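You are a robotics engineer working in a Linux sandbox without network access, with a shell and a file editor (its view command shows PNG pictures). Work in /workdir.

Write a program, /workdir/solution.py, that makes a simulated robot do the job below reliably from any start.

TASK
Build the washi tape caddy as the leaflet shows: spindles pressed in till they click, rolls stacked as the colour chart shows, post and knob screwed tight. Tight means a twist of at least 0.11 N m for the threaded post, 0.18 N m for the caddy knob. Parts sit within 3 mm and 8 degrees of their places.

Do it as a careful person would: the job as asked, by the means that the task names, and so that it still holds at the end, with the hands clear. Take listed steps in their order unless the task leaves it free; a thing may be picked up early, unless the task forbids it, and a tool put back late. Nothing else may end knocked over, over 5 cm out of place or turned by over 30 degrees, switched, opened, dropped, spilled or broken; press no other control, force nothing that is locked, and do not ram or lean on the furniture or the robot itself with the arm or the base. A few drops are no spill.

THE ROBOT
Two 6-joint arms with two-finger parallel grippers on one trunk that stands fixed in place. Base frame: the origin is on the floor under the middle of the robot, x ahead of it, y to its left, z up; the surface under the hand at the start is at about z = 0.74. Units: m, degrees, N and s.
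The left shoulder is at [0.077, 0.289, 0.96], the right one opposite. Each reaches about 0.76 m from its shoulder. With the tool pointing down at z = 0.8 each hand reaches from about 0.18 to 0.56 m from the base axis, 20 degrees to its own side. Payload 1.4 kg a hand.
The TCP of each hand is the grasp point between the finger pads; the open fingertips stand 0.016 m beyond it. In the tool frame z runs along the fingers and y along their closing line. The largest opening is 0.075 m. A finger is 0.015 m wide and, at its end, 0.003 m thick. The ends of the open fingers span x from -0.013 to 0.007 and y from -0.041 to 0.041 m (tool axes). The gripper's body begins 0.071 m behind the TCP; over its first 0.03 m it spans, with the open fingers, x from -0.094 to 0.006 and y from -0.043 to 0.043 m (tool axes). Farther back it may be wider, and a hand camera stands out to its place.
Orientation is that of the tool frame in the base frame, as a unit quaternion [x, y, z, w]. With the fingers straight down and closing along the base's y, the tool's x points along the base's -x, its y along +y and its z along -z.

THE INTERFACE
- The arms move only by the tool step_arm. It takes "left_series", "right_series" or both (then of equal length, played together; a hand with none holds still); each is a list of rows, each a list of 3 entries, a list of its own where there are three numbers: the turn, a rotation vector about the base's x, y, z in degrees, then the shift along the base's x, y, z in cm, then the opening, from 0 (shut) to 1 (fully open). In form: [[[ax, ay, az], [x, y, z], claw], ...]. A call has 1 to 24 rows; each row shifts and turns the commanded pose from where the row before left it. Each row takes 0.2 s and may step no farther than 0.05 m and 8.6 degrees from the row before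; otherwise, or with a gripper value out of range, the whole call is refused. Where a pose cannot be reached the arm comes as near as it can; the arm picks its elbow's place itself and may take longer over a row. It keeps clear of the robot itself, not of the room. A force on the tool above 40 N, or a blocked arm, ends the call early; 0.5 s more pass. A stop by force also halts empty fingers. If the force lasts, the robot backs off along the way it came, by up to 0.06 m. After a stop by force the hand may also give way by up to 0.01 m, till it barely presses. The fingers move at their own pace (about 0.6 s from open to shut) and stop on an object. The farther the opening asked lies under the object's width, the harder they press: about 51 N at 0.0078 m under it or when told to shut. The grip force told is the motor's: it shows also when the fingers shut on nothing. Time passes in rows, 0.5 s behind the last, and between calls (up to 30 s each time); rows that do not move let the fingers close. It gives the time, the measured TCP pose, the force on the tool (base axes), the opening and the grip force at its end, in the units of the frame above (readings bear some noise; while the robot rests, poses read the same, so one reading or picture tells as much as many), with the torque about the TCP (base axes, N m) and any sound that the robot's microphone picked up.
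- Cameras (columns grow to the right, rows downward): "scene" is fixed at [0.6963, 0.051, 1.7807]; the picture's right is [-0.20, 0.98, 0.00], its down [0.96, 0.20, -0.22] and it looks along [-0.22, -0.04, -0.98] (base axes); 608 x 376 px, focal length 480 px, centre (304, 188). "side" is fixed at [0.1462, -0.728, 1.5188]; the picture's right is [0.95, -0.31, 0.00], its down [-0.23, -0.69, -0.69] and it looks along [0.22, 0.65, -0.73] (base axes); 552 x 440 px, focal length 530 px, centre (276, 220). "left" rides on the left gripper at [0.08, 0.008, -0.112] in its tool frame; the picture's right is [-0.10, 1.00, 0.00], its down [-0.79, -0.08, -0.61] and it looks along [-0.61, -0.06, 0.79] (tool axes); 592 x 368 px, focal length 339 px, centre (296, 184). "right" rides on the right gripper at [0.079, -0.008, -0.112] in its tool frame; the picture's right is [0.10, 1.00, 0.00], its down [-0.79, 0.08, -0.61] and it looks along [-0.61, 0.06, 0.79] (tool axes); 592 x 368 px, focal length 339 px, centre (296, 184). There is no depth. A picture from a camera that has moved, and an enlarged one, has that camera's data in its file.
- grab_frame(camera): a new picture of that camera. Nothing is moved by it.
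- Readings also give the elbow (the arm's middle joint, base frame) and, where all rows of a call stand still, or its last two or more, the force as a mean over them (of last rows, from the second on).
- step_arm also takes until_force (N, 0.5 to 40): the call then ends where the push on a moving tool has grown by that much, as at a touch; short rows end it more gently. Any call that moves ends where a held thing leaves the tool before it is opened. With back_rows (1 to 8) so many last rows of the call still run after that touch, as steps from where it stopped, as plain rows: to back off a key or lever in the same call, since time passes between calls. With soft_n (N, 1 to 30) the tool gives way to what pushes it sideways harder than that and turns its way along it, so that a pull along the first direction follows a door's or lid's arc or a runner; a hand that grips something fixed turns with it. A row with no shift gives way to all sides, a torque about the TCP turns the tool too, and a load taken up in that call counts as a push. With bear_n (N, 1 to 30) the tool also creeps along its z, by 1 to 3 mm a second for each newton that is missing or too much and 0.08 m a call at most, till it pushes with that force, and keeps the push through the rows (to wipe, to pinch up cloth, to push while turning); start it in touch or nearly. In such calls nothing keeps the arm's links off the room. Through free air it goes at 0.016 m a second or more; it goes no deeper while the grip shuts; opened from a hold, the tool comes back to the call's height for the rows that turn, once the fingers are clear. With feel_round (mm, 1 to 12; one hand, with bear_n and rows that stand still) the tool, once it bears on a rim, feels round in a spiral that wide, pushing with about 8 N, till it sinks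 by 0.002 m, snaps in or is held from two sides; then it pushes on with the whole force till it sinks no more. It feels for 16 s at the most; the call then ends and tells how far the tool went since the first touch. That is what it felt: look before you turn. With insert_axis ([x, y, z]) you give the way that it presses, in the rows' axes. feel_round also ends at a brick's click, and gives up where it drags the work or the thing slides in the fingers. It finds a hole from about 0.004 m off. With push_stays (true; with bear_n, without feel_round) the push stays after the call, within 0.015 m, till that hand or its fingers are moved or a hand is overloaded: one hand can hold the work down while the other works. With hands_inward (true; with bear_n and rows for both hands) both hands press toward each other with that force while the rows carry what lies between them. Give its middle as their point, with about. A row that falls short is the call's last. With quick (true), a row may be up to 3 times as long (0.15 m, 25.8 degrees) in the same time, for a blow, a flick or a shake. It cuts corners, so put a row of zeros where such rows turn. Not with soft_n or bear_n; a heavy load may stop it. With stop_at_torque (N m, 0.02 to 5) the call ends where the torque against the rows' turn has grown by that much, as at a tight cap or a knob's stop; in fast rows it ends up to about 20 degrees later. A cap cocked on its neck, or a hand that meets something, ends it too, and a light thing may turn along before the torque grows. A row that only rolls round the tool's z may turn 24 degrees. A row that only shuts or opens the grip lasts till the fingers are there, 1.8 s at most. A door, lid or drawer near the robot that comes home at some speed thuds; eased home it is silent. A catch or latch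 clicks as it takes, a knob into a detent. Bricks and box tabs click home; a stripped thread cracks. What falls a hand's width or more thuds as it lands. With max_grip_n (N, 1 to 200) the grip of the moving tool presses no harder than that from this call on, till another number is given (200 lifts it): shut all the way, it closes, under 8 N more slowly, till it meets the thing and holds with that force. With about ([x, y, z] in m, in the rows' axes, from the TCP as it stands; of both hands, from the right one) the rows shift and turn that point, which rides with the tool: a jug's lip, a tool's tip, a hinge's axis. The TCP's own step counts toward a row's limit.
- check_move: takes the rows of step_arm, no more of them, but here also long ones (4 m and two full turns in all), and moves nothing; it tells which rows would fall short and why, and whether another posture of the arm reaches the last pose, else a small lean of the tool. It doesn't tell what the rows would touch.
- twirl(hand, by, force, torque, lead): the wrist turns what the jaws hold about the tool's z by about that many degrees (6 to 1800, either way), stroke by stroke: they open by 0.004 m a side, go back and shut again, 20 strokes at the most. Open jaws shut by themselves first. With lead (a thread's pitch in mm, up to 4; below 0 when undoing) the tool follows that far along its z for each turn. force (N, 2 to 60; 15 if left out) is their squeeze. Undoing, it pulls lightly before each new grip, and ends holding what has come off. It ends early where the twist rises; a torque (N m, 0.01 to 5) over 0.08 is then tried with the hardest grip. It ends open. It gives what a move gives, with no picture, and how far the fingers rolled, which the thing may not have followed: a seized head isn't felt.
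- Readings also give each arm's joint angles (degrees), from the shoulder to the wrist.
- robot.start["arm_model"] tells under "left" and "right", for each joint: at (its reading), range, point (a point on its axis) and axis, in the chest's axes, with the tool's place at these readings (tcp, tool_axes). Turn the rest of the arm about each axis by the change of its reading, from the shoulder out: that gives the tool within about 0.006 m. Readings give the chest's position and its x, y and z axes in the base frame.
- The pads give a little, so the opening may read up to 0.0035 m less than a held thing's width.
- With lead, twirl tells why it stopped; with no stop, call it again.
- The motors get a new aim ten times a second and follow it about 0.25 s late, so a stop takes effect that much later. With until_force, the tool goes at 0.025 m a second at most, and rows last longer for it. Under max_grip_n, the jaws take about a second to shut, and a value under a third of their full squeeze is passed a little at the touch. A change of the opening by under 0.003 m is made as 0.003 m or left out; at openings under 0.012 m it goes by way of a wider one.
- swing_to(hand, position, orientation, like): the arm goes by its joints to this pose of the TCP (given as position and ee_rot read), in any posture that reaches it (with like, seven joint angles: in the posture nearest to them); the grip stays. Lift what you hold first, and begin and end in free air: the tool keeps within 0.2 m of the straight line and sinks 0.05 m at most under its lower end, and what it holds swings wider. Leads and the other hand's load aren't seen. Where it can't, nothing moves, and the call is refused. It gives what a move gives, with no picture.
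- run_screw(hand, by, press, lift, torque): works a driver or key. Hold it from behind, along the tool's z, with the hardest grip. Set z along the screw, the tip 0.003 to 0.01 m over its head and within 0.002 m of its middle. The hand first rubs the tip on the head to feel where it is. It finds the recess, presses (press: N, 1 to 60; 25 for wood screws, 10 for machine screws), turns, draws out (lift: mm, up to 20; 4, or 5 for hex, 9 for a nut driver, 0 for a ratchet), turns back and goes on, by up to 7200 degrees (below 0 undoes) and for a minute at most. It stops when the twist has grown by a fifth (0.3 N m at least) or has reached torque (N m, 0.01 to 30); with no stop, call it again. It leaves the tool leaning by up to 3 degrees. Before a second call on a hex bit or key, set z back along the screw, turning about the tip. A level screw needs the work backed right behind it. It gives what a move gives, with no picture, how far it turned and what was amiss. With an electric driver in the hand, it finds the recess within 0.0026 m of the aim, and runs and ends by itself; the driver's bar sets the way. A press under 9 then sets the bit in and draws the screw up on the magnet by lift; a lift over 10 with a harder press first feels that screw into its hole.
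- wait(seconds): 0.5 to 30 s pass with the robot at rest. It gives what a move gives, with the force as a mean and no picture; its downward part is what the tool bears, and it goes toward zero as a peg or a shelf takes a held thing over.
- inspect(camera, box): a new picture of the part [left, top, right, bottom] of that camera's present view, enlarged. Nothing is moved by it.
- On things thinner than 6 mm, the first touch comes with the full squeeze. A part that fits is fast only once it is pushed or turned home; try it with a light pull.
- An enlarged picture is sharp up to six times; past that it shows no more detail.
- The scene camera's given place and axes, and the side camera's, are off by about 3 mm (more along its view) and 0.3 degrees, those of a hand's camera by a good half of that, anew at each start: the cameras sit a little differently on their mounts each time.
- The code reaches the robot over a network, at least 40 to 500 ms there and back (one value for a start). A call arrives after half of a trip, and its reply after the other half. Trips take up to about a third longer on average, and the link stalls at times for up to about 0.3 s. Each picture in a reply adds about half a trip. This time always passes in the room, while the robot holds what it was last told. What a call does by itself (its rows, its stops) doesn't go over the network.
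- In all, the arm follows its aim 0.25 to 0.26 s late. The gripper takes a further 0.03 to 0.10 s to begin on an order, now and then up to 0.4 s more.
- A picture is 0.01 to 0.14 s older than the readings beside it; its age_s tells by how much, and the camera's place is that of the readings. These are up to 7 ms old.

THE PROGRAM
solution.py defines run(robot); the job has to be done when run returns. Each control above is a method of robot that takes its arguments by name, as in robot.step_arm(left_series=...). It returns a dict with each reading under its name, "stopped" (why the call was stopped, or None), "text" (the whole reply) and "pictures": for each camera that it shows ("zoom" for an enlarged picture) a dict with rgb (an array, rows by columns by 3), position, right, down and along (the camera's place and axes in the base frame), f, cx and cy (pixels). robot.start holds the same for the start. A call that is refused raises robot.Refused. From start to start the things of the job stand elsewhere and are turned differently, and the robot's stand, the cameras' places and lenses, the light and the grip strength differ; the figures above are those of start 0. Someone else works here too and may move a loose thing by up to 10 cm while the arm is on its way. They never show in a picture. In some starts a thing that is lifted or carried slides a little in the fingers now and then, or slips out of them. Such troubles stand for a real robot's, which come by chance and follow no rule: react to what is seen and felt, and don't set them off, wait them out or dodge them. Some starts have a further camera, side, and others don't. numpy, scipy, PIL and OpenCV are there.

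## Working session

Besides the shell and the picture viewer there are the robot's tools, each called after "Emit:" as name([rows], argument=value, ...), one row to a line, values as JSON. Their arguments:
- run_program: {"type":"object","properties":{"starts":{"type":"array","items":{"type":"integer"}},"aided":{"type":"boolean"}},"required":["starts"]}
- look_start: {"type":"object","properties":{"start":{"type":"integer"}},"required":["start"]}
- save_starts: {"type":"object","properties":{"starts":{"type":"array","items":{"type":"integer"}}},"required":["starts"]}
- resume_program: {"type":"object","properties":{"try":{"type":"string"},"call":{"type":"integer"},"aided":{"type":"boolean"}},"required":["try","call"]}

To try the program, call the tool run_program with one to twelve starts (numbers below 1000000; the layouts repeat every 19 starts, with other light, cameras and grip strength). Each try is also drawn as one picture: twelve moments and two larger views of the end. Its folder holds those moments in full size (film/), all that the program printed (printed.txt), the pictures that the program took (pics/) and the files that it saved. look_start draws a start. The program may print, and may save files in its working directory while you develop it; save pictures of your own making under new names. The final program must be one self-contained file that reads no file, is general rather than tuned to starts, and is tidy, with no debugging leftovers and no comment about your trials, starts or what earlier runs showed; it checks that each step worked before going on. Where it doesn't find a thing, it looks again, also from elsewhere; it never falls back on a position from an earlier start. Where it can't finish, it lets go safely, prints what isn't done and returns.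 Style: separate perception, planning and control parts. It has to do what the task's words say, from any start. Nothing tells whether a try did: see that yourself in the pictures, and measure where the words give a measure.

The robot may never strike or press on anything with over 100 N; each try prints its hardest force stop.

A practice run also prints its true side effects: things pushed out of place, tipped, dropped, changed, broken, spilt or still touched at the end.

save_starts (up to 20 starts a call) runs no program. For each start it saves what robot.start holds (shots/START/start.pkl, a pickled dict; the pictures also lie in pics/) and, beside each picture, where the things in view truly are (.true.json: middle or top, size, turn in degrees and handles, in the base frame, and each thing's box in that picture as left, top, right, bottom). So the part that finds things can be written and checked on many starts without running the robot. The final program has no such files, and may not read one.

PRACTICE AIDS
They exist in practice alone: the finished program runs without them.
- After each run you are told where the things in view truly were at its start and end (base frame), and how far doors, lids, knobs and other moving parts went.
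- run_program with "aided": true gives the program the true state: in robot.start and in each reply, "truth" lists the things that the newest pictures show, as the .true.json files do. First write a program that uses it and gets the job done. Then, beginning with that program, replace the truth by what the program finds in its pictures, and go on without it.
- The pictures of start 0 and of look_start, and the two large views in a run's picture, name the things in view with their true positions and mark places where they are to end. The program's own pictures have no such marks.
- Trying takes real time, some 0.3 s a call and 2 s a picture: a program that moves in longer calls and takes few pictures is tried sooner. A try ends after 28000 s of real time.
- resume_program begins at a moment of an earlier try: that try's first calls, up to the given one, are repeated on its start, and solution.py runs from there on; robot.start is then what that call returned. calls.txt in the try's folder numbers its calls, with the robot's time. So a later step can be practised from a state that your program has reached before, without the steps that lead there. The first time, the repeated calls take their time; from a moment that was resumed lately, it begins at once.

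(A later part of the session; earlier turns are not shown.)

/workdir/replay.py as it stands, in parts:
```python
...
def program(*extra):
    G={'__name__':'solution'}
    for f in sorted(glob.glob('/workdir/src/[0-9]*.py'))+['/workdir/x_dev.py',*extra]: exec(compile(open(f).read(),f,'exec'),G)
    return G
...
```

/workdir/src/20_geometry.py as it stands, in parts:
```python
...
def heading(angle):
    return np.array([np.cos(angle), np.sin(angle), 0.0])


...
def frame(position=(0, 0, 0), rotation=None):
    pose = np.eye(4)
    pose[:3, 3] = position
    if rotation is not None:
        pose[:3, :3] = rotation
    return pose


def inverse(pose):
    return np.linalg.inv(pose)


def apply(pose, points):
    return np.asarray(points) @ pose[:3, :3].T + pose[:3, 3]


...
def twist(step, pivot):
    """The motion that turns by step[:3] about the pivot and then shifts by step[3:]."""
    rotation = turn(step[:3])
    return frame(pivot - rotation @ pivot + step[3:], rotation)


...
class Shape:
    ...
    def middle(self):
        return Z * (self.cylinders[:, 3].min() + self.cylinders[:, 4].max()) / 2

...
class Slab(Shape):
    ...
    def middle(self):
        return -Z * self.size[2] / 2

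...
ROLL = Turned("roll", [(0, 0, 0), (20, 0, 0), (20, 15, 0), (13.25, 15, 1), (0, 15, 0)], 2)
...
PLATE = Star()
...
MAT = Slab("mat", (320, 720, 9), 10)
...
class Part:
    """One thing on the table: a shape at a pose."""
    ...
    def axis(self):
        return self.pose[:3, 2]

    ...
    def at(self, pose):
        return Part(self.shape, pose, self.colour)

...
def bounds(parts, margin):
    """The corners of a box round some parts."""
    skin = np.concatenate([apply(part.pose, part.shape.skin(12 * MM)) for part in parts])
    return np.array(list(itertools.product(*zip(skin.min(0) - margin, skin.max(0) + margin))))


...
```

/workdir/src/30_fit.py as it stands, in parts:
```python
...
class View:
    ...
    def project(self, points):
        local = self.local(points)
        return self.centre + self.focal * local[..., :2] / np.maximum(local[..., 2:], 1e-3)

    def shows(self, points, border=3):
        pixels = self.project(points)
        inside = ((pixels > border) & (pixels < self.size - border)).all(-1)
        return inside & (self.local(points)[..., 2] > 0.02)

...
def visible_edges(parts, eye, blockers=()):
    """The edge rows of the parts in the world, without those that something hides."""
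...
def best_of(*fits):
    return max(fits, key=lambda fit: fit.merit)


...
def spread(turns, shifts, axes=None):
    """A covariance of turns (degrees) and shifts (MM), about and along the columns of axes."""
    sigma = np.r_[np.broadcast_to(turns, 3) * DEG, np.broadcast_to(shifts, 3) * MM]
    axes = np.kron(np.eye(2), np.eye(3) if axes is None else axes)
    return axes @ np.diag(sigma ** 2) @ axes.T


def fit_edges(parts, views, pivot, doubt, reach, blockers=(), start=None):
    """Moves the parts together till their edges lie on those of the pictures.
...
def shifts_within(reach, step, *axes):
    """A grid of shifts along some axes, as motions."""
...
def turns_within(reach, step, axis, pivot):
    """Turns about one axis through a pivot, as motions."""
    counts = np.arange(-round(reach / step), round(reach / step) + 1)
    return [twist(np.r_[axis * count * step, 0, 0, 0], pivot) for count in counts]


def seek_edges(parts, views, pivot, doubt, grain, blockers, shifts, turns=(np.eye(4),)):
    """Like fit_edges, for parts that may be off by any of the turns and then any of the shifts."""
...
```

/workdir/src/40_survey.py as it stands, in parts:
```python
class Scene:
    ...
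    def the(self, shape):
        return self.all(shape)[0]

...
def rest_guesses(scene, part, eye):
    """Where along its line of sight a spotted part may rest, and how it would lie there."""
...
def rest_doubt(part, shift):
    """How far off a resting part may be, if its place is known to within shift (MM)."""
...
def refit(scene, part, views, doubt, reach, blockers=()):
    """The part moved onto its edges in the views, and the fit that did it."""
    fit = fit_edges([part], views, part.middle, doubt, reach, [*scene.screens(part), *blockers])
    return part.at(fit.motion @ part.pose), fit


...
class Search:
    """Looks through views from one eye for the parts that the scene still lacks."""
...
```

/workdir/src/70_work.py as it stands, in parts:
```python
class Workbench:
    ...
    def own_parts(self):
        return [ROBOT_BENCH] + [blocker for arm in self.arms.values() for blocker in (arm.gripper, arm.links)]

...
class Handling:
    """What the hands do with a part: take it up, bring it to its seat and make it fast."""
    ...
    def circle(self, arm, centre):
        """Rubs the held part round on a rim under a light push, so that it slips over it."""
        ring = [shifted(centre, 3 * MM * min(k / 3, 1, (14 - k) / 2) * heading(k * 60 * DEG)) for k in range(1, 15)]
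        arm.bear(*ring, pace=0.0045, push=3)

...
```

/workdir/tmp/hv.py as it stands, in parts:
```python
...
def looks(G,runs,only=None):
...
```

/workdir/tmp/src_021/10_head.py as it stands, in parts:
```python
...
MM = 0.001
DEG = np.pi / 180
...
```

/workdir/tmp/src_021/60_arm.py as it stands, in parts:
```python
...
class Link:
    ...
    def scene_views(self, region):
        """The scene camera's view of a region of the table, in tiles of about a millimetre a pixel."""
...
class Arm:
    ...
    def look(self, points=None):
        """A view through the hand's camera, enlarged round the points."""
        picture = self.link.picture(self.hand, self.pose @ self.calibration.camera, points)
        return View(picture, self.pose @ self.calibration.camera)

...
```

```bash
cd /workdir/tmp && ls look_* && cat > h5.py <<'E'
from hv import *
G=program(); globals().update({k:v for k,v in G.items() if not k.startswith('__')})
runs=sys.argv[1:] or ['023_start65','023_start94','023_start60','023_start64']
for run,n,name,fresh in looks(G,runs):
    B,arm,part=fresh()
    try: view=arm.look(bounds([part],.035))
    except BaseException as e: print(run,n,name,'no pic'); continue
    blockers=B.blockers(part); doubt=Handling.ARM_DOUBT+rest_doubt(part,1.5)
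    fit=fit_edges([part],[view],part.middle,doubt,7*MM,blockers); line=f'{run} {n} {name} {part.middle.round(3)} ax {part.axis.round(2)} s0 {fit.support:.2f}'
    if fit.support<B.CLEAR or part.lying:
        spin=24*DEG*(part.lying or part.shape is PLATE)
        wide=seek_edges([part],[view],part.middle,doubt,1.5*MM,blockers,shifts_within(24*MM,2*MM,X,Y),turns_within(spin,4*DEG,Z,part.middle))
        fit=best_of(fit,wide); line+=f' wide {fit.support:.2f} m {fit.merit:.1f}'
        if fit.support<B.CLEAR:
            t=time.process_time()
            tilts=[twist(np.r_[heading(k*45*DEG)*a*DEG,0,0,0],part.middle) for a in (10,20) for k in range(8)]
            f=seek_edges([part],[view],part.middle,doubt+spread([5,5,0],[0,0,3]),1.5*MM,blockers,shifts_within(24*MM,2*MM,X,Y),tilts)
            s=part.at(f.motion@part.pose)
            line+=f' tilt {f.support:.2f} m {f.merit:.1f} {s.middle.round(3)} {s.axis.round(2)} {time.process_time()-t:.1f}s'
    print(line,flush=True)
E
python h5.py
```

```text
look_023_start60.pkl
look_023_start64.pkl
look_023_start65.pkl
look_023_start94.pkl
look_s023_start60.pkl
look_s023_start61.pkl
look_s023_start63.pkl
look_s023_start64.pkl
look_s023_start65.pkl
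look_s023_start94.pkl
023_start65 347 black roll [0.67 0.29 0.75] ax [-0.  0.  1.] s0 0.13 wide 0.22 m 0.8 tilt 0.27 m 1.5 [0.68 0.31 0.75] [0.01 0.32 0.95] 0.2s
023_start94 260 black roll [0.26 0.28 0.75] ax [-0.  0.  1.] s0 1.00
023_start94 280 black roll [0.28 0.26 0.75] ax [-0.26  0.04  0.96] s0 0.10 wide 0.34 m 2.1 tilt 0.33 m 2.1 [0.28 0.23 0.75] [-0.12 -0.15  0.98] 0.1s
023_start94 296 black roll [0.29 0.17 0.75] ax [-0.09  0.04  1.  ] s0 0.94
023_start94 326 black roll [0.29 0.16 0.77] ax [-0.34  0.94 -0.  ] s0 0.14 wide 0.20 m 0.5 tilt 0.26 m 1.1 [0.29 0.18 0.77] [-0.35  0.81 -0.47] 0.2s
023_start94 397 black roll [0.29 0.17 0.75] ax [-0.09  0.04  1.  ] s0 0.73
023_start94 469 black roll [0.29 0.17 0.75] ax [-0.09  0.04  1.  ] s0 0.44 wide 0.53 m 4.4 tilt 0.89 m 8.7 [0.29 0.17 0.76] [-0.01 -0.    1.  ] 0.1s
023_start94 486 brown roll [ 0.42 -0.2   0.76] ax [ 0. -0.  1.] s0 0.88
023_start94 504 grey roll [ 0.26 -0.44  0.75] ax [ 0. -0.  1.] s0 0.29 wide 0.29 m 1.8 tilt 0.95 m 9.8 [ 0.26 -0.44  0.75] [-0.02 -0.32  0.95] 0.2s
023_start94 519 grey roll [ 0.34 -0.13  0.77] ax [-0.97  0.22  0.  ] s0 0.11 wide 0.17 m 0.2 tilt 0.19 m 0.5 [ 0.33 -0.12  0.77] [-0.97  0.18 -0.14] 0.2s
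023_start60 622 knob [ 0.46 -0.2   0.77] ax [-0.  0.  1.] s0 0.85
023_start60 650 knob [ 0.53 -0.18  0.77] ax [-0. -0.  1.] s0 0.22 wide 0.22 m 0.7 tilt 0.32 m 1.7 [ 0.52 -0.19  0.77] [-0.39 -0.27  0.88] 0.1s
023_start60 682 knob [ 0.52 -0.18  0.77] ax [-0. -0.  1.] s0 0.24 wide 0.24 m 0.9 tilt 0.29 m 1.5 [ 0.52 -0.18  0.77] [-0.   -0.45  0.89] 0.1s
023_start60 764 knob [ 0.53 -0.18  0.77] ax [-0. -0.  1.] s0 0.22 wide 0.22 m 0.8 tilt 0.35 m 1.8 [ 0.52 -0.19  0.77] [-0.38 -0.26  0.89] 0.2s
023_start60 796 knob [ 0.52 -0.18  0.77] ax [-0. -0.  1.] s0 0.24 wide 0.32 m 1.7 tilt 0.40 m 2.5 [ 0.53 -0.18  0.76] [-0.38  0.14  0.91] 0.1s
023_start60 878 knob [ 0.53 -0.18  0.77] ax [-0. -0.  1.] s0 0.24 wide 0.28 m 1.2 tilt 0.28 m 1.2 [ 0.53 -0.17  0.77] [-0.34 -0.05  0.94] 0.1s
023_start60 909 knob [ 0.52 -0.18  0.77] ax [-0. -0.  1.] s0 0.31 wide 0.31 m 1.6 tilt 0.34 m 1.8 [ 0.53 -0.17  0.77] [-0.02  0.18  0.98] 0.1s
023_start64 579 knob [ 0.3  -0.05  0.76] ax [0. 0. 1.] s0 0.79
023_start64 605 knob [ 0.37 -0.02  0.77] ax [-0.  0.  1.] s0 0.26 wide 0.26 m 1.2 tilt 0.50 m 3.4 [ 0.37 -0.02  0.76] [0.13 0.26 0.96] 0.2s
023_start64 684 knob [ 0.37 -0.02  0.77] ax [-0.  0.  1.] s0 0.27 wide 0.28 m 1.2 tilt 0.39 m 2.1 [ 0.37 -0.04  0.77] [-0.36 -0.1   0.93] 0.2s
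023_start64 759 knob [ 0.37 -0.02  0.77] ax [-0.  0.  1.] s0 0.43 wide 0.43 m 2.9 tilt 0.46 m 3.2 [ 0.37 -0.02  0.76] [0.32 0.09 0.94] 0.1s
023_start64 792 knob [0.41 0.   0.77] ax [0. 0. 1.] s0 0.41 wide 0.41 m 2.8 tilt 0.45 m 2.9 [0.41 0.   0.76] [-0.33 -0.15  0.93] 0.1s
023_start64 825 knob [0.41 0.   0.77] ax [0. 0. 1.] s0 0.32 wide 0.32 m 1.8 tilt 0.40 m 2.6 [0.4  0.   0.77] [-0.09 -0.31  0.95] 0.1s
023_start64 854 knob [0.41 0.01 0.77] ax [-0.74 -0.68 -0.  ] s0 0.25 wide 0.25 m 1.0 tilt 0.24 m 1.0 [0.41 0.01 0.76] [-0.66 -0.64  0.4 ] 0.2s
```

```bash
cd /workdir && cat src/50_plan*
```

```text
# ======================================================================================
# PLANNING
# ======================================================================================

class Step:
    """One step of the leaflet: a part and its seat on the base.

    On its way down the part has to find a peg or a hole at each of the entries. They, and the
    height clear at which it is free of everything, are in MM above the seat. It finds them from
    as far aside as its play and as far turned as its swing, and then sinks past them by more
    than its bite. It counts as home where it is seen within the tolerance of its seat.
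    """

    HOVER = 20 * MM
    PLAY = {POST: 1.2 * MM, SPINDLE: 1.2 * MM, ROLL: 4.5 * MM, PLATE: 1.6 * MM, KNOB: 1.2 * MM}
    TOLERANCE = {POST: 1.5 * MM, SPINDLE: 2.5 * MM, ROLL: 2.5 * MM, PLATE: 2.0 * MM, KNOB: 2.0 * MM}

    def __init__(self, name, shape, seat, entries, clear=None, colour=None):
        self.name, self.shape, self.seat, self.colour = name, shape, frame(seat), colour
        self.entries, self.clear = np.array(entries) * MM, (clear or entries[0]) * MM
        self.lift, self.play, self.tolerance = self.clear + self.HOVER, self.PLAY[shape], self.TOLERANCE[shape]
        self.bite, self.swing = -0.5 * MM if shape is KNOB else 1.5 * MM, 1.5 * DEG * (shape is PLATE)
        self.part, self.fastened, self.failures = None, False, []


def leaflet_steps(chart):
    sockets = {stack: heading(angle) * SOCKET_RADIUS for stack, angle in SOCKETS.items()}
    steps = [Step("post", POST, np.zeros(3), [9.5])]
    steps += [Step(f"{stack} spindle", SPINDLE, socket, [10]) for stack, socket in sockets.items()]
    steps += [Step(f"{colour} roll", ROLL, socket + Z * level * ROLL_HEIGHT, [66 - 15 * level], 74 - 15 * level, colour)
              for stack, socket in sockets.items() for level, colour in enumerate(chart[stack])]
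    return steps + [Step("plate", PLATE, Z * POST_HEIGHT, [16, 8]),
                    Step("knob", KNOB, Z * (POST_HEIGHT + PLATE.thickness), [8])]


def room(balls, obstacles):
    """The least gap between the things about and each set of balls (x, y, z, radius).

    The surfaces that parts rest on count as a little farther: fingertips have to go near them.
    """
    flat = balls.reshape(-1, 4)
    gaps = np.minimum(flat[:, 2] - flat[:, 3] - TABLE_HEIGHT + 2 * MM, 0.03)
    for part in obstacles:
        near = np.flatnonzero(((flat[:, :3] - part.middle) ** 2).sum(1) < (part.shape.extent + 0.03 + flat[:, 3]) ** 2)
        if len(near):
            allowance = 2 * MM * (part.shape in (MAT, CHART, BASE)) - 6 * MM * (part.shape in (BENCH, LEAFLET))
            gaps[near] = np.minimum(gaps[near], part.gap(flat[near, :3]) - flat[near, 3] + allowance)
    return gaps.reshape(balls.shape[:-1]).min(-1)


def placed(poses, balls):
    """Balls in the tool's frame, at each of the tool's poses."""
    points = balls[:, :3] @ np.swapaxes(poses[..., :3, :3], -1, -2) + poses[..., None, :3, 3]
    return np.concatenate([points, np.broadcast_to(balls[:, 3:], points.shape[:-1] + (1,))], -1)


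def bench_room(poses, balls):
    """The least gap between the robot's bench and some balls, at each of the tool's poses."""
    balls = placed(poses, balls)
    return (ROBOT_BENCH.gap(balls[..., :3]) - balls[..., 3]).min(-1)


def raised(poses, height):
    return shifted(poses, Z * height)


def backed(poses, heights):
    """Where a hand is on its way down to some poses: above, or behind its fingers if they point under the robot's bench."""
    fingers = poses[..., :3, 2]
    slanting = (fingers[..., 0] < 0) & (ROBOT_BENCH.gap(poses[..., :3, 3]) < 0.11)
    way = Z + slanting[..., None] * fingers * [1, 1, 0] / np.minimum(fingers[..., 2:], -0.7)
    return shifted(poses, way * np.asarray(heights)[..., None])


def spins(angles):
    """Turns about z, as poses."""
    return np.array([frame(rotation=turn(Z * angle)) for angle in angles])


class Grasps:
    """The ways to hold a shape, as poses of the tool in the shape's frame.

    Each may be turned about the shape's axis by any of the turns, which changes nothing
    for the shape.
    """

    def __init__(self, shape, width, squeeze, points, pad, leans, floor=-100, turns=36, slides=(0,), push=0):
        """points: (x, z, cost) on the shape, which meet the fingers at the tool's z = pad; all in MM.

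        The fingertips stay above the height floor of the shape. It may be let go short of its
        seat by any of the slides, and at its seat the hand must be able to press with push (N).
        """
        self.width, self.squeeze, self.push, self.screws = width * MM, squeeze, push, shape in (POST, KNOB)
        self.turns, self.slides = spins(np.arange(turns) * 2 * np.pi / turns), np.array(slides) * MM
        tips = np.array([(-7, 0, 16), (5.5, 0, 16)]) * MM
        holds, costs = [], []
        for (x, z, cost), lean in itertools.product(points, leans):
            hold = frame(np.array([x, 0, z]) * MM, tool_turn(0, lean * DEG)) @ frame(np.array([1, 0, -pad]) * MM)
            hold = raised(hold, max(floor * MM - apply(hold, tips)[:, 2].min(), 0))
            if (shape.gap(apply(hold, Gripper.BULK[:, :3])) - Gripper.BULK[:, 3]).min() > 0:
                holds.append(frame(rotation=turn(Z * np.pi * (x < 0))) @ hold)
                costs.append(cost + abs(lean) / 100 + 0.6 * (push > 0 and abs(lean) > 50))
        self.holds, self.costs = np.array(holds), np.array(costs)


ALL_ROUND = [*range(-135, -24, 10), *range(0, 76, 5), *range(85, 136, 10)]
GRASPS = {
    ROLL: Grasps(ROLL, 40, 15, [(0, 9, 0), (0, 12.5, 0.6)], 9, range(-55, 56, 5), floor=2, slides=(0, 14, 28)),
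    SPINDLE: Grasps(SPINDLE, 23, 45, [(0, 44, 0.1), (0, 54, 0.6), (0, 33, 0), (0, 22, 0.5)], 9, ALL_ROUND, push=22),
    POST: Grasps(POST, 20, 45, [(0, 48, 0), (0, 34, 0.4)], 10, ALL_ROUND, push=10),
    KNOB: Grasps(KNOB, 32, 30, [(0, 22, 0)], 7, ALL_ROUND, push=10),
    PLATE: Grasps(PLATE, 32, 30, [(32, 4, 0), (-32, 4, 0), (43, 4, 0.4), (-43, 4, 0.4)], 10, range(-30, 56, 5),
                  floor=-2.5, turns=3),
}


class Stances:
    """The poses from which one arm can hold a part where it is, and what each costs."""

    LEAST_SLACK, LEAST_ROOM, EASY = 2.5 * DEG, 3 * MM, 2.5

    def __init__(self, calibration, part, obstacles, lift, margin, holds=None, turns=None, push=0, screens=()):
        """The hand comes down by lift, its fingers open by margin on each side of the part.

        Before it comes down, its camera should see the part past the screens.
        """
        grasps = GRASPS[part.shape]
        holds, turns = grasps.holds if holds is None else holds, grasps.turns if turns is None else turns
        self.poses = part.pose @ turns[None] @ holds[:, None]
        self.costs, self.surcharges = np.full(self.poses.shape[:2], np.inf), np.zeros(len(holds))
        usable = np.flatnonzero((abs(self.poses[..., 2, 1]) < 0.45) & (self.poses[..., 2, 2] < -0.2))
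        poses = self.poses.reshape(-1, 4, 4)[usable]
        stages = np.array([backed(poses, share * (lift - turns[usable % len(turns), 2, 3])) for share in (0, 0.5, 1)])
        postures = calibration.joints(stages)
        slack = calibration.slack(postures).min(0)
        if push:
            slack = np.minimum(slack, calibration.slack(postures[0] + calibration.linkage.wind_up(postures[0], push)))
        reached = slack > self.LEAST_SLACK
        usable, stages, postures, slack = usable[reached], stages[:, reached], postures[:, reached], slack[reached]
        if len(usable):
            obstacles = [other for other in obstacles if length(other.middle - part.middle) < 0.33 + other.shape.extent]
            gaps = self.gaps(calibration, stages, postures, Gripper.balls(grasps.width + 2 * margin), obstacles)
            cramped = np.minimum(1.5 * np.exp(-(gaps - self.LEAST_ROOM) / (2.5 * MM)), 1000)
            self.costs.flat[usable] = cramped + 3 * np.exp(-slack / (6 * DEG)) + (stages[0, :, 2, 1] / 0.3) ** 2
            for spot, screen in itertools.product(thinned(part.face, 5), screens):
                self.costs.flat[usable] += 0.6 * screen.hides(stages[-1, :, :3] @ Linkage.CAMERA, spot)
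            self.costs += turns[:, 2, 3] / (10 * MM)

    @staticmethod
    def gaps(calibration, stages, postures, balls, obstacles):
        """The least room for hand and wrist at each pose; near the robot's bench, also on the way down to it.

        They have to clear that bench both truly and by their readings, which the robot itself goes by.
        """
        distance, gaps = ROBOT_BENCH.gap(stages[0, :, :3, 3]).min(), []
        for poses, joints in zip(stages, postures):
            if not gaps or distance < 0.11:
                gaps += [room(placed(poses, balls), obstacles), room(calibration.links(joints)[:, -5:], obstacles) - 6 * MM]
            if distance < 0.25:
                gaps += [bench_room(tool, balls) - 6 * MM for tool in (poses, calibration.linkage.tool(joints))]
        return np.min(gaps, axis=0)

    @property
    def best(self):
        """For each hold, the cost of its best turn."""
        return self.costs.min(1) + self.surcharges

    def pose(self, hold):
        return self.poses[hold, self.costs[hold].argmin()]


class Transfer:
    """How one hand takes a part on: the tool's pose at the part, and what it all costs.

    stop is a pose on the mat where the part has to be laid down first, or None.
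    """

    def __init__(self, hand, pick, cost, stop=None):
        self.hand, self.pick, self.cost, self.stop = hand, pick, cost, stop


class Planner:
    """Chooses hands, grasps and ways among the things of a scene."""

    PICK_LIFT, PICK_MARGIN, PLACE_MARGIN = 45 * MM, 6 * MM, 3 * MM
    FAIR_COST, RELAY_COST, WORST_COST = 5.0, 1.5, 40.0
    SIDE_LIMIT = 0.63

    def __init__(self, scene, calibrations):
        self.scene, self.calibrations = scene, calibrations
        self.fixtures, self.lookouts, self.idlers, self.watchers = [ROBOT_BENCH], {}, {}, {}

    @property
    def base(self):
        return self.scene.the(BASE).pose

    def take_stock(self):
        """Notes what stays on the table for good."""
        self.fixtures = [ROBOT_BENCH, leaflet_behind(self.scene.the(MAT))]
        self.fixtures += [Part(POST_PIN, post.pose) for post in self.scene.all(POST)]
        self.fixtures += [Part(PLATE_RISER, plate.pose) for plate in self.scene.all(PLATE)]
        self.choose_lookouts()

    def choose_lookouts(self):
        """Notes where each arm waits and watches while the other works."""
        for hand, other in zip(HANDS, HANDS[::-1]):
            linkage = self.calibrations[hand].linkage
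            self.lookouts[hand] = joints = self.lookout(hand, self.base[:3, 3] + Z * 0.1)
            balls = np.r_[linkage.balls(joints), placed(linkage.tool(joints), Gripper.balls(0.05)[::3])]
            self.idlers[other] = Part(Cluster(balls + [0, 0, 0, 0.04]), np.eye(4))
            self.watchers[other] = (linkage.tool(joints) @ linkage.CAMERA)[:3]

    def obstacles(self, *but):
        return [part for part in self.scene.parts if part not in but] + self.fixtures

    # ---- Grasps

    def picks(self, hand, part, pose, holds=None):
        """The stances for taking a part up from a pose, or for laying it down there."""
        obstacles, part = self.obstacles(part), part.at(pose)
        screens = [other for other in obstacles if other.shape in (BENCH, POST, SPINDLE)
                   and other.middle[2] > part.middle[2] + 15 * MM and other.gap(part.middle[None])[0] < 0.12]
        return Stances(self.calibrations[hand], part, obstacles + [self.idlers[hand]],
                       self.PICK_LIFT, self.PICK_MARGIN, holds, screens=screens)

    def places(self, hand, part, step, holds=None):
        """The stances for putting a part on its seat."""
        grasps = GRASPS[part.shape]
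        releases = np.concatenate([raised(grasps.turns, slide) for slide in grasps.slides
                                   if slide == 0 or slide < step.entries[-1] - 7 * MM])
        stances = Stances(self.calibrations[hand], part.at(self.base @ step.seat), self.obstacles(part), step.lift,
                          self.PLACE_MARGIN, holds, releases, grasps.push)
        if grasps.screws:
            stances.surcharges = np.maximum(30 / ((stances.costs < Stances.EASY).sum(1) + 0.5) - 2, 0)
        return stances

    def release(self, hand, part, step, grip):
        """The part's pose for letting it go from a grip, and its cost.

        If may be, the other hand's camera has it in sight, and looks across the way that the hand's own does.
        """
        grasps, stances = GRASPS[part.shape], self.places(hand, part, step, inverse(grip)[None])
        cost, watcher = stances.best[0], self.watchers[hand]
        skin = apply(grip, part.shape.skin(12 * MM))
        for k, pose in enumerate(stances.poses[0]):
            if not grasps.screws and stances.costs[0, k] < self.WORST_COST:
                own, side = unit((np.array([pose[:3] @ Linkage.CAMERA, watcher]) - pose[:3, 3])[:, :2])
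                hidden = Gripper(pose, grasps.width).hides(apply(pose, skin), watcher).mean()
                stances.costs[0, k] += 1.5 * hidden + 0.8 * (own @ side) ** 2 * (part.shape is SPINDLE)
        note("place", stances.best[0], "lean", angle_between(stances.pose(0)[:3, 2], -Z) / DEG)
        return stances.pose(0) @ grip, cost

    def hold_costs(self, hand, step):
        """What each hold costs in itself; more if it is like one that has failed again at this step."""
        grasps = GRASPS[step.shape]
        leans = np.arccos(-grasps.holds[:, 2, 2])
        return grasps.costs + sum(2.5 * (abs(leans - np.arccos(-hold[2, 2])) < 12 * DEG) + 0.5
                                  for failed, hold in step.failures[1:] if failed == hand)

    def choose(self, parts, step):
        """The part that is easiest to bring to the step's seat, and its next move."""
        for relay in (False, True):
            part, transfer = min(((part, self.transfer(part, step, relay)) for part in parts), key=lambda pair: pair[1].cost)
            if transfer.cost < self.FAIR_COST:
                break
        return part, transfer

    def transfer(self, part, step, relay):
        """The next move of a part: to its seat, or with relay to a place from which it can get there."""
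        costs = {hand: self.hold_costs(hand, step) for hand in HANDS}
        picks = {hand: self.picks(hand, part, part.pose) for hand in HANDS}
        places = {hand: self.places(hand, part, step) for hand in HANDS}

        def cheapest(first, second):
            totals = {hand: first[hand].best + second[hand].best + costs[hand] for hand in HANDS}
            hand = min(HANDS, key=lambda hand: totals[hand].min())
            return Transfer(hand, first[hand].pose(totals[hand].argmin()), totals[hand].min())

        direct = best = cheapest(picks, places)
        least = sum(min((ends[hand].best + costs[hand]).min() for hand in HANDS) for ends in (picks, places))
        for stop in self.stops(part) if relay else ():
            between = {hand: self.picks(hand, part, stop) for hand in HANDS}
            there, onward = cheapest(picks, between), cheapest(between, places)
            cost = max(there.cost, onward.cost) + self.RELAY_COST
            if cost < best.cost and onward.cost < max(self.FAIR_COST, direct.cost / 2):
                best = Transfer(there.hand, there.pick, cost, stop)
            if best.cost < max(self.FAIR_COST, least):
                break
        return best

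    def regrip(self, part, step):
        """How to take hold of a part that stands on its seat but isn't home."""
        places = {hand: self.places(hand, part, step) for hand in HANDS}
        totals = {hand: places[hand].best + self.hold_costs(hand, step) for hand in HANDS}
        hand = min(HANDS, key=lambda hand: totals[hand].min())
        pick = places[hand].pose(totals[hand].argmin())
        hold = GRASPS[part.shape].holds[totals[hand].argmin()]
        return Transfer(hand, shifted(pick, part.pose[:3, 3] - (pick @ inverse(hold))[:3, 3]), totals[hand].min())

    def stroke(self, hand, part, hold, sweep):
        """The angles from its present pose through which a hand can turn an upright part clockwise, by up to sweep."""
        angles = np.arange(200, -161, -4) * DEG
        costs = Stances(self.calibrations[hand], part, self.obstacles(part), 12 * MM, self.PICK_MARGIN,
                        hold[None], spins(angles), GRASPS[part.shape].push).costs[0]
        near = (costs + abs(angles) / (20 * DEG)).argmin()
        blocked = np.r_[-1, np.flatnonzero(costs > min(max(Stances.EASY, costs[near] + 0.5), self.WORST_COST)), len(angles)]
        angles = angles[blocked[blocked <= near].max() + 1:blocked[blocked >= near].min()]
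        spare = max(len(angles) - int(sweep / (4 * DEG)), 0) // 2
        return angles[spare:len(angles) - spare]

    def landing(self, hand, part, grip, stops):
        """The tool's pose for laying a held part down at one of the stops, and that stop; None if there is none.

        Where the grip doesn't let the part lie flat, it is let go just above the stop, or leaning on one end.
        """
        for rise, tilt in ((0, 0), (8, 0), (0, 30), (0, 60), (0, 85), (20, 0), (35, 0), (50, 0)):
            options = []
            for stop in stops:
                foot = apply(stop, Z * part.shape.cylinders[:, 3].min())
                pose = twist(np.r_[np.cross(stop[:3, 2], Z) * tilt * DEG, Z * rise * MM], foot) @ stop
                options.append((self.picks(hand, part, pose, inverse(grip)[None]), stop))
                if options[-1][0].best[0] < Stances.EASY:
                    break
            options = [option for option in options if option[0].best[0] < self.WORST_COST]
            if options:
                stances, stop = min(options, key=lambda option: option[0].best[0])
                note("set down", part.name, stop[:3, 3], stances.best[0], rise, tilt)
                return stances.pose(0), stop
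        return None

    def stops(self, part):
        """Poses in which a part may be set down on the mat, the roomiest first."""
        mat, shape = self.scene.the(MAT), part.shape
        others = [other for other in self.obstacles(part) if other.shape not in (MAT, CHART)]
        spots = np.array([(x, y, mat.pose[2, 3] + 8 * MM)
                          for x in np.arange(0.27, 0.6, 0.015) for y in np.arange(-0.3, 0.301, 0.015)])
        gaps = np.min([other.gap(spots) for other in others], axis=0)
        rim = np.min(MAT.size[:2] / 2 - abs(apply(inverse(mat.pose), spots)[:, :2]), axis=1)
        merits = np.minimum(gaps - shape.extent, 0.03) - 0.1 * np.linalg.norm(spots[:, :2] - [0.4, 0], axis=1)
        merits[(gaps < 0.6 * shape.extent + 8 * MM) | (rim < 0.5 * shape.extent + 6 * MM)] = -np.inf
        lying = shape is SPINDLE or (shape is POST and part.axis[2] < 0.5)
        for _ in range(10):
            spot = spots[merits.argmax()]
            if np.isfinite(merits.max()):
                ways = (90, 12) if lying else (0, 4, 120) if shape is PLATE else (0,)
                for pose in resting_poses(shape, *ways):
                    pose = shifted(pose, np.r_[spot[:2], mat.pose[2, 3] - TopView.LEVEL])
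                    skin = apply(pose, shape.skin(6 * MM))
                    if min(other.gap(skin).min() for other in others) > 8 * MM:
                        yield pose
            merits[np.linalg.norm(spots - spot, axis=1) < 0.05] = -np.inf

    # ---- Ways

    def hover(self, part, pick, lift):
        """Where a hand stops over a pick to look at the part: farther out if the robot's bench would hide it."""
        poses = [shifted(backed(pick, lift), X * out * MM) for out in (0, 15, 30, 45)]
        return next((pose for pose in poses if exposure(part, pose[:3] @ Linkage.CAMERA, [ROBOT_BENCH]) > 0.7), poses[-1])

    def way_out(self, hand, pose, height):
        """Where open fingers go to leave an upright part: upwards, and to or fro as far as the arm needs."""
        calibration, back = self.calibrations[hand], np.cross(Z, pose[:3, 1])
        back *= np.sign(back @ (calibration.linkage.origin - pose[:3, 3]))
        poses = np.array([shifted(pose, height * (up * Z + share * back))
                          for up in (1, 0.6, 0.3) for share in (0, 0.25, -0.25, 0.5, -0.5, 0.8)])
        joints = calibration.joints(poses)
        gaps = np.minimum(*(bench_room(tool, Gripper.balls(0.055)) for tool in (poses, calibration.linkage.tool(joints))))
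        return poses[(np.minimum(calibration.slack(joints), Stances.LEAST_SLACK) + 10 * np.minimum(gaps, 6 * MM)).argmax()]

    def route(self, hand, start, goal, balls, obstacles):
        """Joint readings from start to goal: straight where there is room, else in an arch."""
        calibration, share = self.calibrations[hand], np.linspace(0, 1, 81)[:, None]
        linkage, routes = calibration.linkage, []
        low = np.minimum(linkage.LOWEST + 3 * DEG, np.minimum(start, goal))
        high = np.maximum(linkage.HIGHEST - 3 * DEG, np.maximum(start, goal))
        arches = [(rise, way) for rise in (6, 12, 19, 28, 40)
                  for way in ((0, -1, 0, 0.5, 0, 0), (0, -1.6, 1, 0.5, 0, 0), (0, 0, -1.6, 0.8, 0, 0))]
        for rise, way in [(0, np.zeros(6)), *arches]:
            eased = share * share * (3 - 2 * share)
            joints = start + eased * (goal - start) + np.sin(np.pi * share).clip(0) ** 0.8 * rise * DEG * np.array(way)
            joints = np.clip(joints, low, high)
            poses = calibration.stand @ linkage.tool(joints[::2] + calibration.offsets)
            gaps = np.min([room(placed(poses, balls), obstacles), room(calibration.links(joints[::2]), obstacles),
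                           bench_room(linkage.tool(joints[::2]), balls) + 12 * MM,
                           self.SIDE_LIMIT - abs(poses[:, 1, 3]), linkage.camera_gap(joints[::2]) + 22 * MM], axis=0)
            gone = np.r_[0, np.cumsum(np.linalg.norm(np.diff(poses[:, :3, 3], axis=0), axis=1))]
            needed = np.minimum(np.minimum(gaps[0] + 0.25 * gone, gaps[-1] + 0.25 * (gone[-1] - gone)), 27 * MM) - 2 * MM
            routes.append(((gaps - needed).min(), joints))
            note("  route", len(routes), routes[-1][0] / MM, gaps.min() / MM) if len(routes) == 16 and max(r[0] for r in routes) < 0 and not note("  TIGHT", max(r[0] for r in routes) / MM, gaps[0] / MM, gaps[-1] / MM) else None
            if routes[-1][0] >= 0:
                break
        return max(routes, key=lambda route: route[0])[1]

    # ---- Places to look from

    def parking(self, hand):
        """Joint readings at which the arm is out of the scene camera's way."""
        linkage = self.calibrations[hand].linkage
        yaw = 95 * DEG * np.sign(linkage.origin[1])
        return linkage.joints(frame(np.r_[(linkage.origin + 0.17 * heading(yaw))[:2], 1.0], tool_turn(yaw, 0)))

    def lookout(self, hand, target):
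        """Joint readings at which the hand's camera watches a place from the arm's own side."""
        calibration = self.calibrations[hand]
        side, poses = np.sign(calibration.linkage.origin[1]), []
        for x, z in itertools.product(np.arange(0.2, 0.52, 0.03), (1.0, 1.04)):
            eye = np.array([x, side * np.clip(side * target[1] + 0.48, 0.44, 0.55), z])
            sight = target - eye
            lean = angle_between(sight, -Z) - 30 * DEG
            rotation = tool_turn(bearing(sight), lean)
            poses.append(frame(eye - rotation @ calibration.camera[:3, 3], rotation))
        poses = np.array(poses)
        joints = calibration.joints(poses)
        merits = np.minimum(calibration.slack(joints), 12 * DEG) + 0.2 * poses[:, 0, 3]
        return joints[merits.argmax()]

    def overviews(self, hand, heights):
        """Joint readings at which the hand's camera looks down on the table, the tool's poses, and where it looks."""
        calibration = self.calibrations[hand]
        side = np.sign(calibration.linkage.origin[1])
        grid = itertools.product(np.arange(0.25, self.base[0, 3] + 0.04, 0.05), np.arange(-0.14, 0.43, 0.08), heights,
                                 np.arange(-150, 151, 30) * DEG, np.arange(-30, 51, 20) * DEG)
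        poses = np.array([frame((x, side * y, z), tool_turn(yaw, lean)) for x, y, z, yaw, lean in grid])
        joints = calibration.linkage.joints(poses)
        eyes, sights = poses[:, :3] @ np.r_[calibration.camera[:3, 3], 1], poses[:, :3, :3] @ [-0.4, 0, 0.92]
        hits = eyes + sights * (self.base[2, 3] - eyes[:, 2:]) / np.minimum(sights[:, 2:], -0.01)
        usable = (calibration.linkage.slack(joints) > 10 * DEG) & (sights[:, 2] < -0.3) & (eyes[:, 0] < self.base[0, 3] + 0.1)
        return joints[usable], poses[usable], hits[usable]

    def calibration_stances(self, hand, count):
        """Joint readings, as unlike as may be, at which the hand's camera sees the parts from above."""
        joints, _, hits = self.overviews(hand, (0.92, 0.96))
        joints = joints[(abs(hits[:, 0] - self.base[0, 3] + 0.05) < 0.15) & (abs(hits[:, 1] - self.base[1, 3]) < 0.3)]
        scaled = joints / [1, 0.7, 0.7, 0.7, 0.8, 1.4]
        chosen = [np.linalg.norm(scaled - scaled.mean(0), axis=1).argmin()]
        while len(chosen) < count:
            chosen.append(np.linalg.norm(scaled[:, None] - scaled[chosen], axis=2).min(1).argmax())
        return joints[chosen]

    def search_stances(self, hints):
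        """Hands and joint readings, one after the other, that show the most of what is not yet seen of the table.

        The places of the hints count most, and the mat, where the scene camera misses little, least.
        """
        spots = Search.grid(0.03)
        needs = np.where(self.scene.ground(spots) > TABLE_HEIGHT, 0.4, 1.0) * np.where(spots[:, 0] < 0.3, 2, 1)
        for hint in hints:
            needs += 12 * (np.linalg.norm(spots - hint, axis=1) < 0.07)
        stances, sights = [], []
        for hand in HANDS:
            joints, poses, _ = (thinned(values, 500) for values in self.overviews(hand, (0.96, 1.02)))
            for stance, pose in zip(joints, self.calibrations[hand].true(poses)):
                stances.append((hand, stance))
                sights.append(self.sight(pose @ self.calibrations[hand].camera, spots))
        while True:
            best = (np.array(sights) @ needs).argmax()
            needs = needs * (1 - 0.9 * sights[best])
            yield stances[best]

    def sight(self, camera, spots):
        """How well a hand's camera at a pose shows some spots, from 0 to 1. The fingers fill the picture's lower middle."""
        local = apply(inverse(camera), spots)
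        across, down = (local[:, :2] / np.maximum(local[:, 2:], 1e-3)).T
        free = (abs(across) < 0.72) & (down > -0.45) & (down < np.clip(1.2 * abs(across) - 0.5, -0.17, 0.1))
        free &= ~ROBOT_BENCH.hides(spots, camera[:3, 3])
        return free * np.interp(np.linalg.norm(local, axis=1), (0.42, 0.52), (1, 0))
```

```bash
cd /workdir/tmp && cat > h6.py <<'E'
from hv import *
G=program(); globals().update({k:v for k,v in G.items() if not k.startswith('__')})
for run,n,name,fresh in looks(G,['023_start65'],[347]):
    B,arm,part=fresh()
    view=arm.look(bounds([part],.035)); blockers=B.blockers(part)
    print(view.eye, part.middle, view.rgb.shape, view.focal)
    im=view.rgb.copy()
    rows=visible_edges([part],view.eye,blockers)
    for u in view.project(rows[:,:3]): cv2.circle(im,(int(u[0]),int(u[1])),1,(0,255,255),-1)
    rows=visible_edges([B.scene.the(MAT)],view.eye,blockers)
    for u in view.project(rows[:,:3]): cv2.circle(im,(int(u[0]),int(u[1])),2,(255,0,255),-1)
    cv2.imwrite('o.png',cv2.resize(im,None,fx=1.6,fy=1.6)[...,::-1])
E
python h6.py; grep -n "black roll" ../runs/023_start65/notes.txt | head -20; ls ../runs/023_start65
```

```text
[0.56 0.21 0.82] [0.67 0.29 0.75] (368, 592, 3) 538.7
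15:[98] doubted ['spindle', 'black roll']
94:[227] doubted ['black roll']
197:[345] STEP black roll 712.2
198:[347] pick black roll left 7.508 sup=0.22/137 d=[ 0.18 -0.04  0.   -2.37  3.37  2.55] sd=[0.26 0.37 0.5  0.49 0.39 0.27]
199:[347] MISHAP the black roll is not where it was
200:[347] STEP black roll 719
203:[365] MISHAP no hand can get at the black roll
204:[365] STEP black roll 734.4
207:[378] MISHAP no hand can get at the black roll
208:[378] STEP black roll 734.4
211:[391] MISHAP no hand can get at the black roll
212:[391] STEP black roll 734.4
215:[404] MISHAP no hand can get at the black roll
216:[404] STEP black roll 734.4
219:[417] MISHAP no hand can get at the black roll
220:[417] STEP black roll 734.4
223:[430] MISHAP no hand can get at the black roll
224:[430] STEP black roll 734.4
227:[443] MISHAP no hand can get at the black roll
228:[443] STEP black roll 734.4
calls.txt
ck_0.pkl
ck_1.pkl
ck_2.pkl
ck_3.pkl
ck_4.pkl
film
film.png
notes.txt
pics
printed.txt
record.pkl
solution.py
```

View /workdir/tmp/o.png

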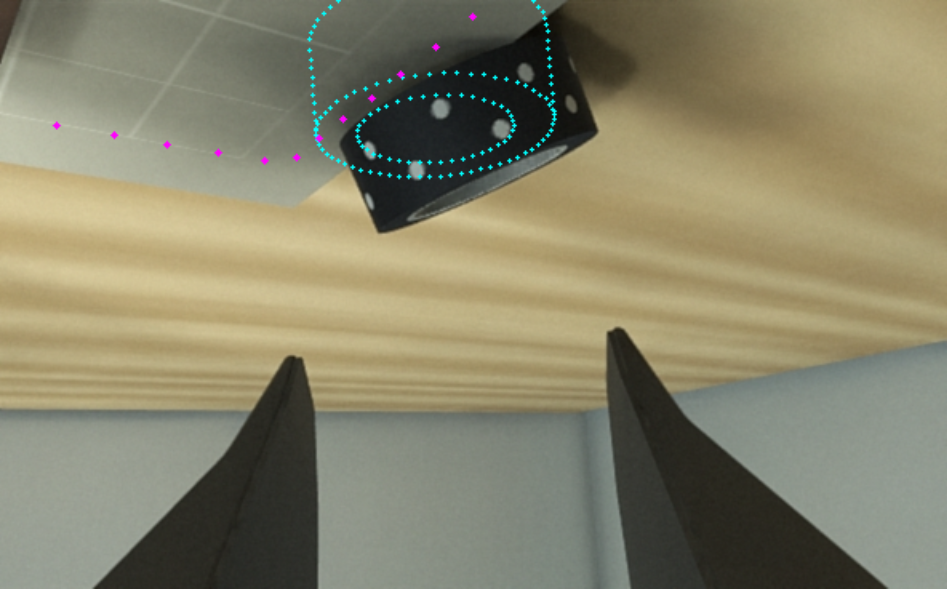

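```bash
cd /workdir/tmp && cat > h7.py <<'E'
from hv import *
G=program(); globals().update({k:v for k,v in G.items() if not k.startswith('__')})
k=0
for run,n,name,fresh in looks(G,['s023_start65']):
    if name!='black roll': continue
    B,_,step=fresh(); views=B.link.scene_views(Search.WORKSPACE)
    p=np.array([.665,.294,.755]); v=[v for v in views if v.shows(p,40)][0]
    im=cv2.resize(v.rgb,None,fx=4,fy=4,interpolation=cv2.INTER_CUBIC)
    mat=B.scene.the(MAT); print(mat.pose)
    rows=visible_edges([mat],v.eye)
    for u in v.project(rows[:,:3])*4: cv2.circle(im,(int(u[0]),int(u[1])),2,(255,0,255),-1)
    c=(v.project(p)*4).astype(int); print(v.focal,c,im.shape)
    cv2.imwrite('o.png',im[max(c[1]-350,0):c[1]+350,max(c[0]-450,0):c[0]+450,::-1])
    print(apply(inverse(mat.pose),p))
    top=Search(B.scene,views,B.own_parts())
    part=Part(ROLL,frame([.665,.294,.749]))
    for g in rest_guesses(B.scene,part,v.eye):
        q,f=refit(B.scene,g,views,rest_doubt(g,3),3*MM,B.own_parts()); print(g.middle.round(4),g.axis,f.support,q.middle.round(4),q.axis)
    for a in (10,20,28):
      for kk in range(8):
        g=Part(ROLL,twist(np.r_[heading(kk*45*DEG)*a*DEG,0,0,0],p)@frame(p-Z*.0075))
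        q,f=refit(B.scene,g,views,rest_doubt(g,3),3*MM,B.own_parts())
        if f.support>.6: print('tilt',a,kk,f.support,q.middle.round(4),q.axis)
    break
E
python h7.py
```

```text
Traceback (most recent call last):
  File "/workdir/tmp/h7.py", line 7, in <module>
    p=np.array([.665,.294,.755]); v=[v for v in views if v.shows(p,40)][0]
                                    ~~~~~~~~~~~~~~~~~~~~~~~~~~~~~~~~~~~^^^
IndexError: list index out of range
```

View /workdir/tmp/o.png

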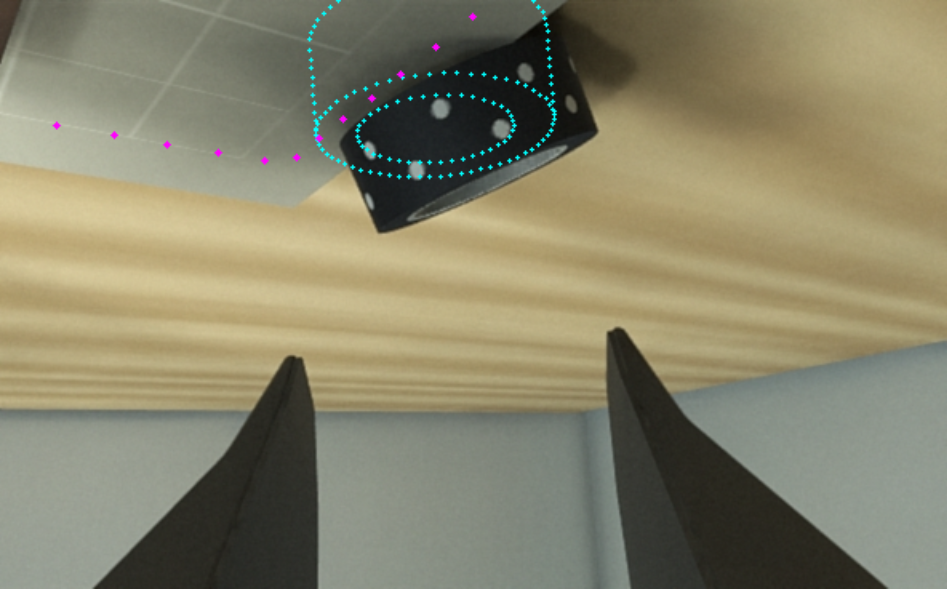

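```bash
cd /workdir/tmp && sed -i 's/v.shows(p,40)\]\[0\]/v.shows(p,0)][0]; print([(w.project(p),w.size) for w in views if w.shows(p,-60)])/' h7.py && python h7.py; sed -n 1,75p ../src/60_arm.py
```

```text
[(array([171.78, 409.65]), array([608, 376])), (array([171.78,  33.65]), array([608, 376]))]
[[ 1.   -0.    0.01  0.56]
 [ 0.    1.    0.01 -0.07]
 [-0.01 -0.01  1.    0.75]
 [ 0.    0.    0.    1.  ]]
1623.6 [687 134] (1504, 2432, 3)
[0.11 0.37 0.01]
[0.67 0.3  0.75] [0. 0. 1.] 0.33285956122427135 [0.67 0.3  0.75] [-0.  0.  1.]
tilt 20 4 0.6078366167768391 [0.66 0.29 0.75] [-0.02  0.36  0.93]
tilt 28 4 0.7601633303325768 [0.66 0.29 0.75] [0.01 0.45 0.89]
# ======================================================================================
# CONTROL
# ======================================================================================

class Mishap(Exception):
    """Something went otherwise than planned; the step may be tried anew."""


class Blocked(Mishap):
    """An arm was stopped on its way."""


class Link:
    """The robot, and the last thing that it told."""

    def __init__(self, robot):
        self.robot, self.reply, self.lenses = robot, robot.start, robot.start["pictures"]
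        self.clicked = False

    def step_arm(self, **arguments):
        """Plays rows, and tells why they ended early, if they did."""
        try:
            self.reply = self.robot.step_arm(**arguments)
        except self.robot.Refused as refusal:
            return str(refusal)
        self.clicked |= any(sound in str(self.reply.get("heard")) for sound in ("click", "snap"))
        return self.reply["stopped"] or ("out of reach" if "out of reach" in self.reply["text"] else None)

    def picture(self, camera, pose=None, points=None):
        """A new picture; enlarged round the points, if any are given, for a camera at that pose."""
        if points is not None:
            whole = View(self.lenses[camera], pose)
            pixels = whole.project(points).clip(0, whole.size)
            low, high = pixels.min(0), pixels.max(0)
            size = whole.size * max(((high - low) / whole.size).max(), 1 / 6)
            if size[0] < 0.85 * whole.size[0]:
                return self.enlarged(camera, np.clip((low + high - size) / 2, 0, whole.size - size), size)
        return self.robot.grab_frame(camera=camera)["pictures"][camera]

    def enlarged(self, camera, corner, size):
        box = np.r_[corner, corner + size - 1e-6].tolist()
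        return self.robot.inspect(camera=camera, box=box)["pictures"]["zoom"]

    def scene_views(self, region):
        """The scene camera's view of a region of the table, in tiles of about a millimetre a pixel."""
        whole = View(self.lenses["scene"])
        corners = np.array([(x, y, TopView.LEVEL) for x, y in itertools.product(*np.transpose(region))])
        pixels = whole.project(corners).clip(0, whole.size)
        zoom = np.clip(np.ceil(whole.local(corners.mean(0))[2] / whole.focal / (0.9 * MM)), 1, 6)
        size, low, high = whole.size / zoom, pixels.min(0), pixels.max(0)
        counts = np.clip(np.ceil((high - low) / size - 0.1), 1, zoom).astype(int)
        first = np.clip(np.round((low + high - counts * size) / 2 * zoom) / zoom, 0, whole.size - counts * size)
        return [View(self.enlarged("scene", first + size * index, size)) for index in np.ndindex(*counts)]


class Arm:
    """Moves one arm by true poses.

    drift is the error that its calibration leaves where it now is. The joints are soft: to stand
    at the readings that are wanted they aim beyond them by lag, and farther still to press.
    While it holds a part, grip is that part's pose in the tool's frame.
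    """

    PACE, TURN_PACE, MOST_ROWS, LEAST_ELBOW, TOUCH = 0.045, 8.2 * DEG, 24, 27 * DEG, 6.5

    def __init__(self, link, hand):
        self.link, self.hand = link, hand
        shoulder = link.reply["arm_model"][hand]["point"][0]
        self.linkage = Linkage(np.array(link.reply["chest position"]) + [*shoulder[:2], 0])
        self.calibration = Calibration(self.linkage, inverse(self.read) @ View.told_pose(link.lenses[hand]))
        self.drift, self.anchored = np.eye(4), False
        self.wanted, self.aim, self.lag = self.joints, self.joints, np.zeros(6)
        self.rows, self.asked = [], self.opening
        self.held, self.grip = None, None
```

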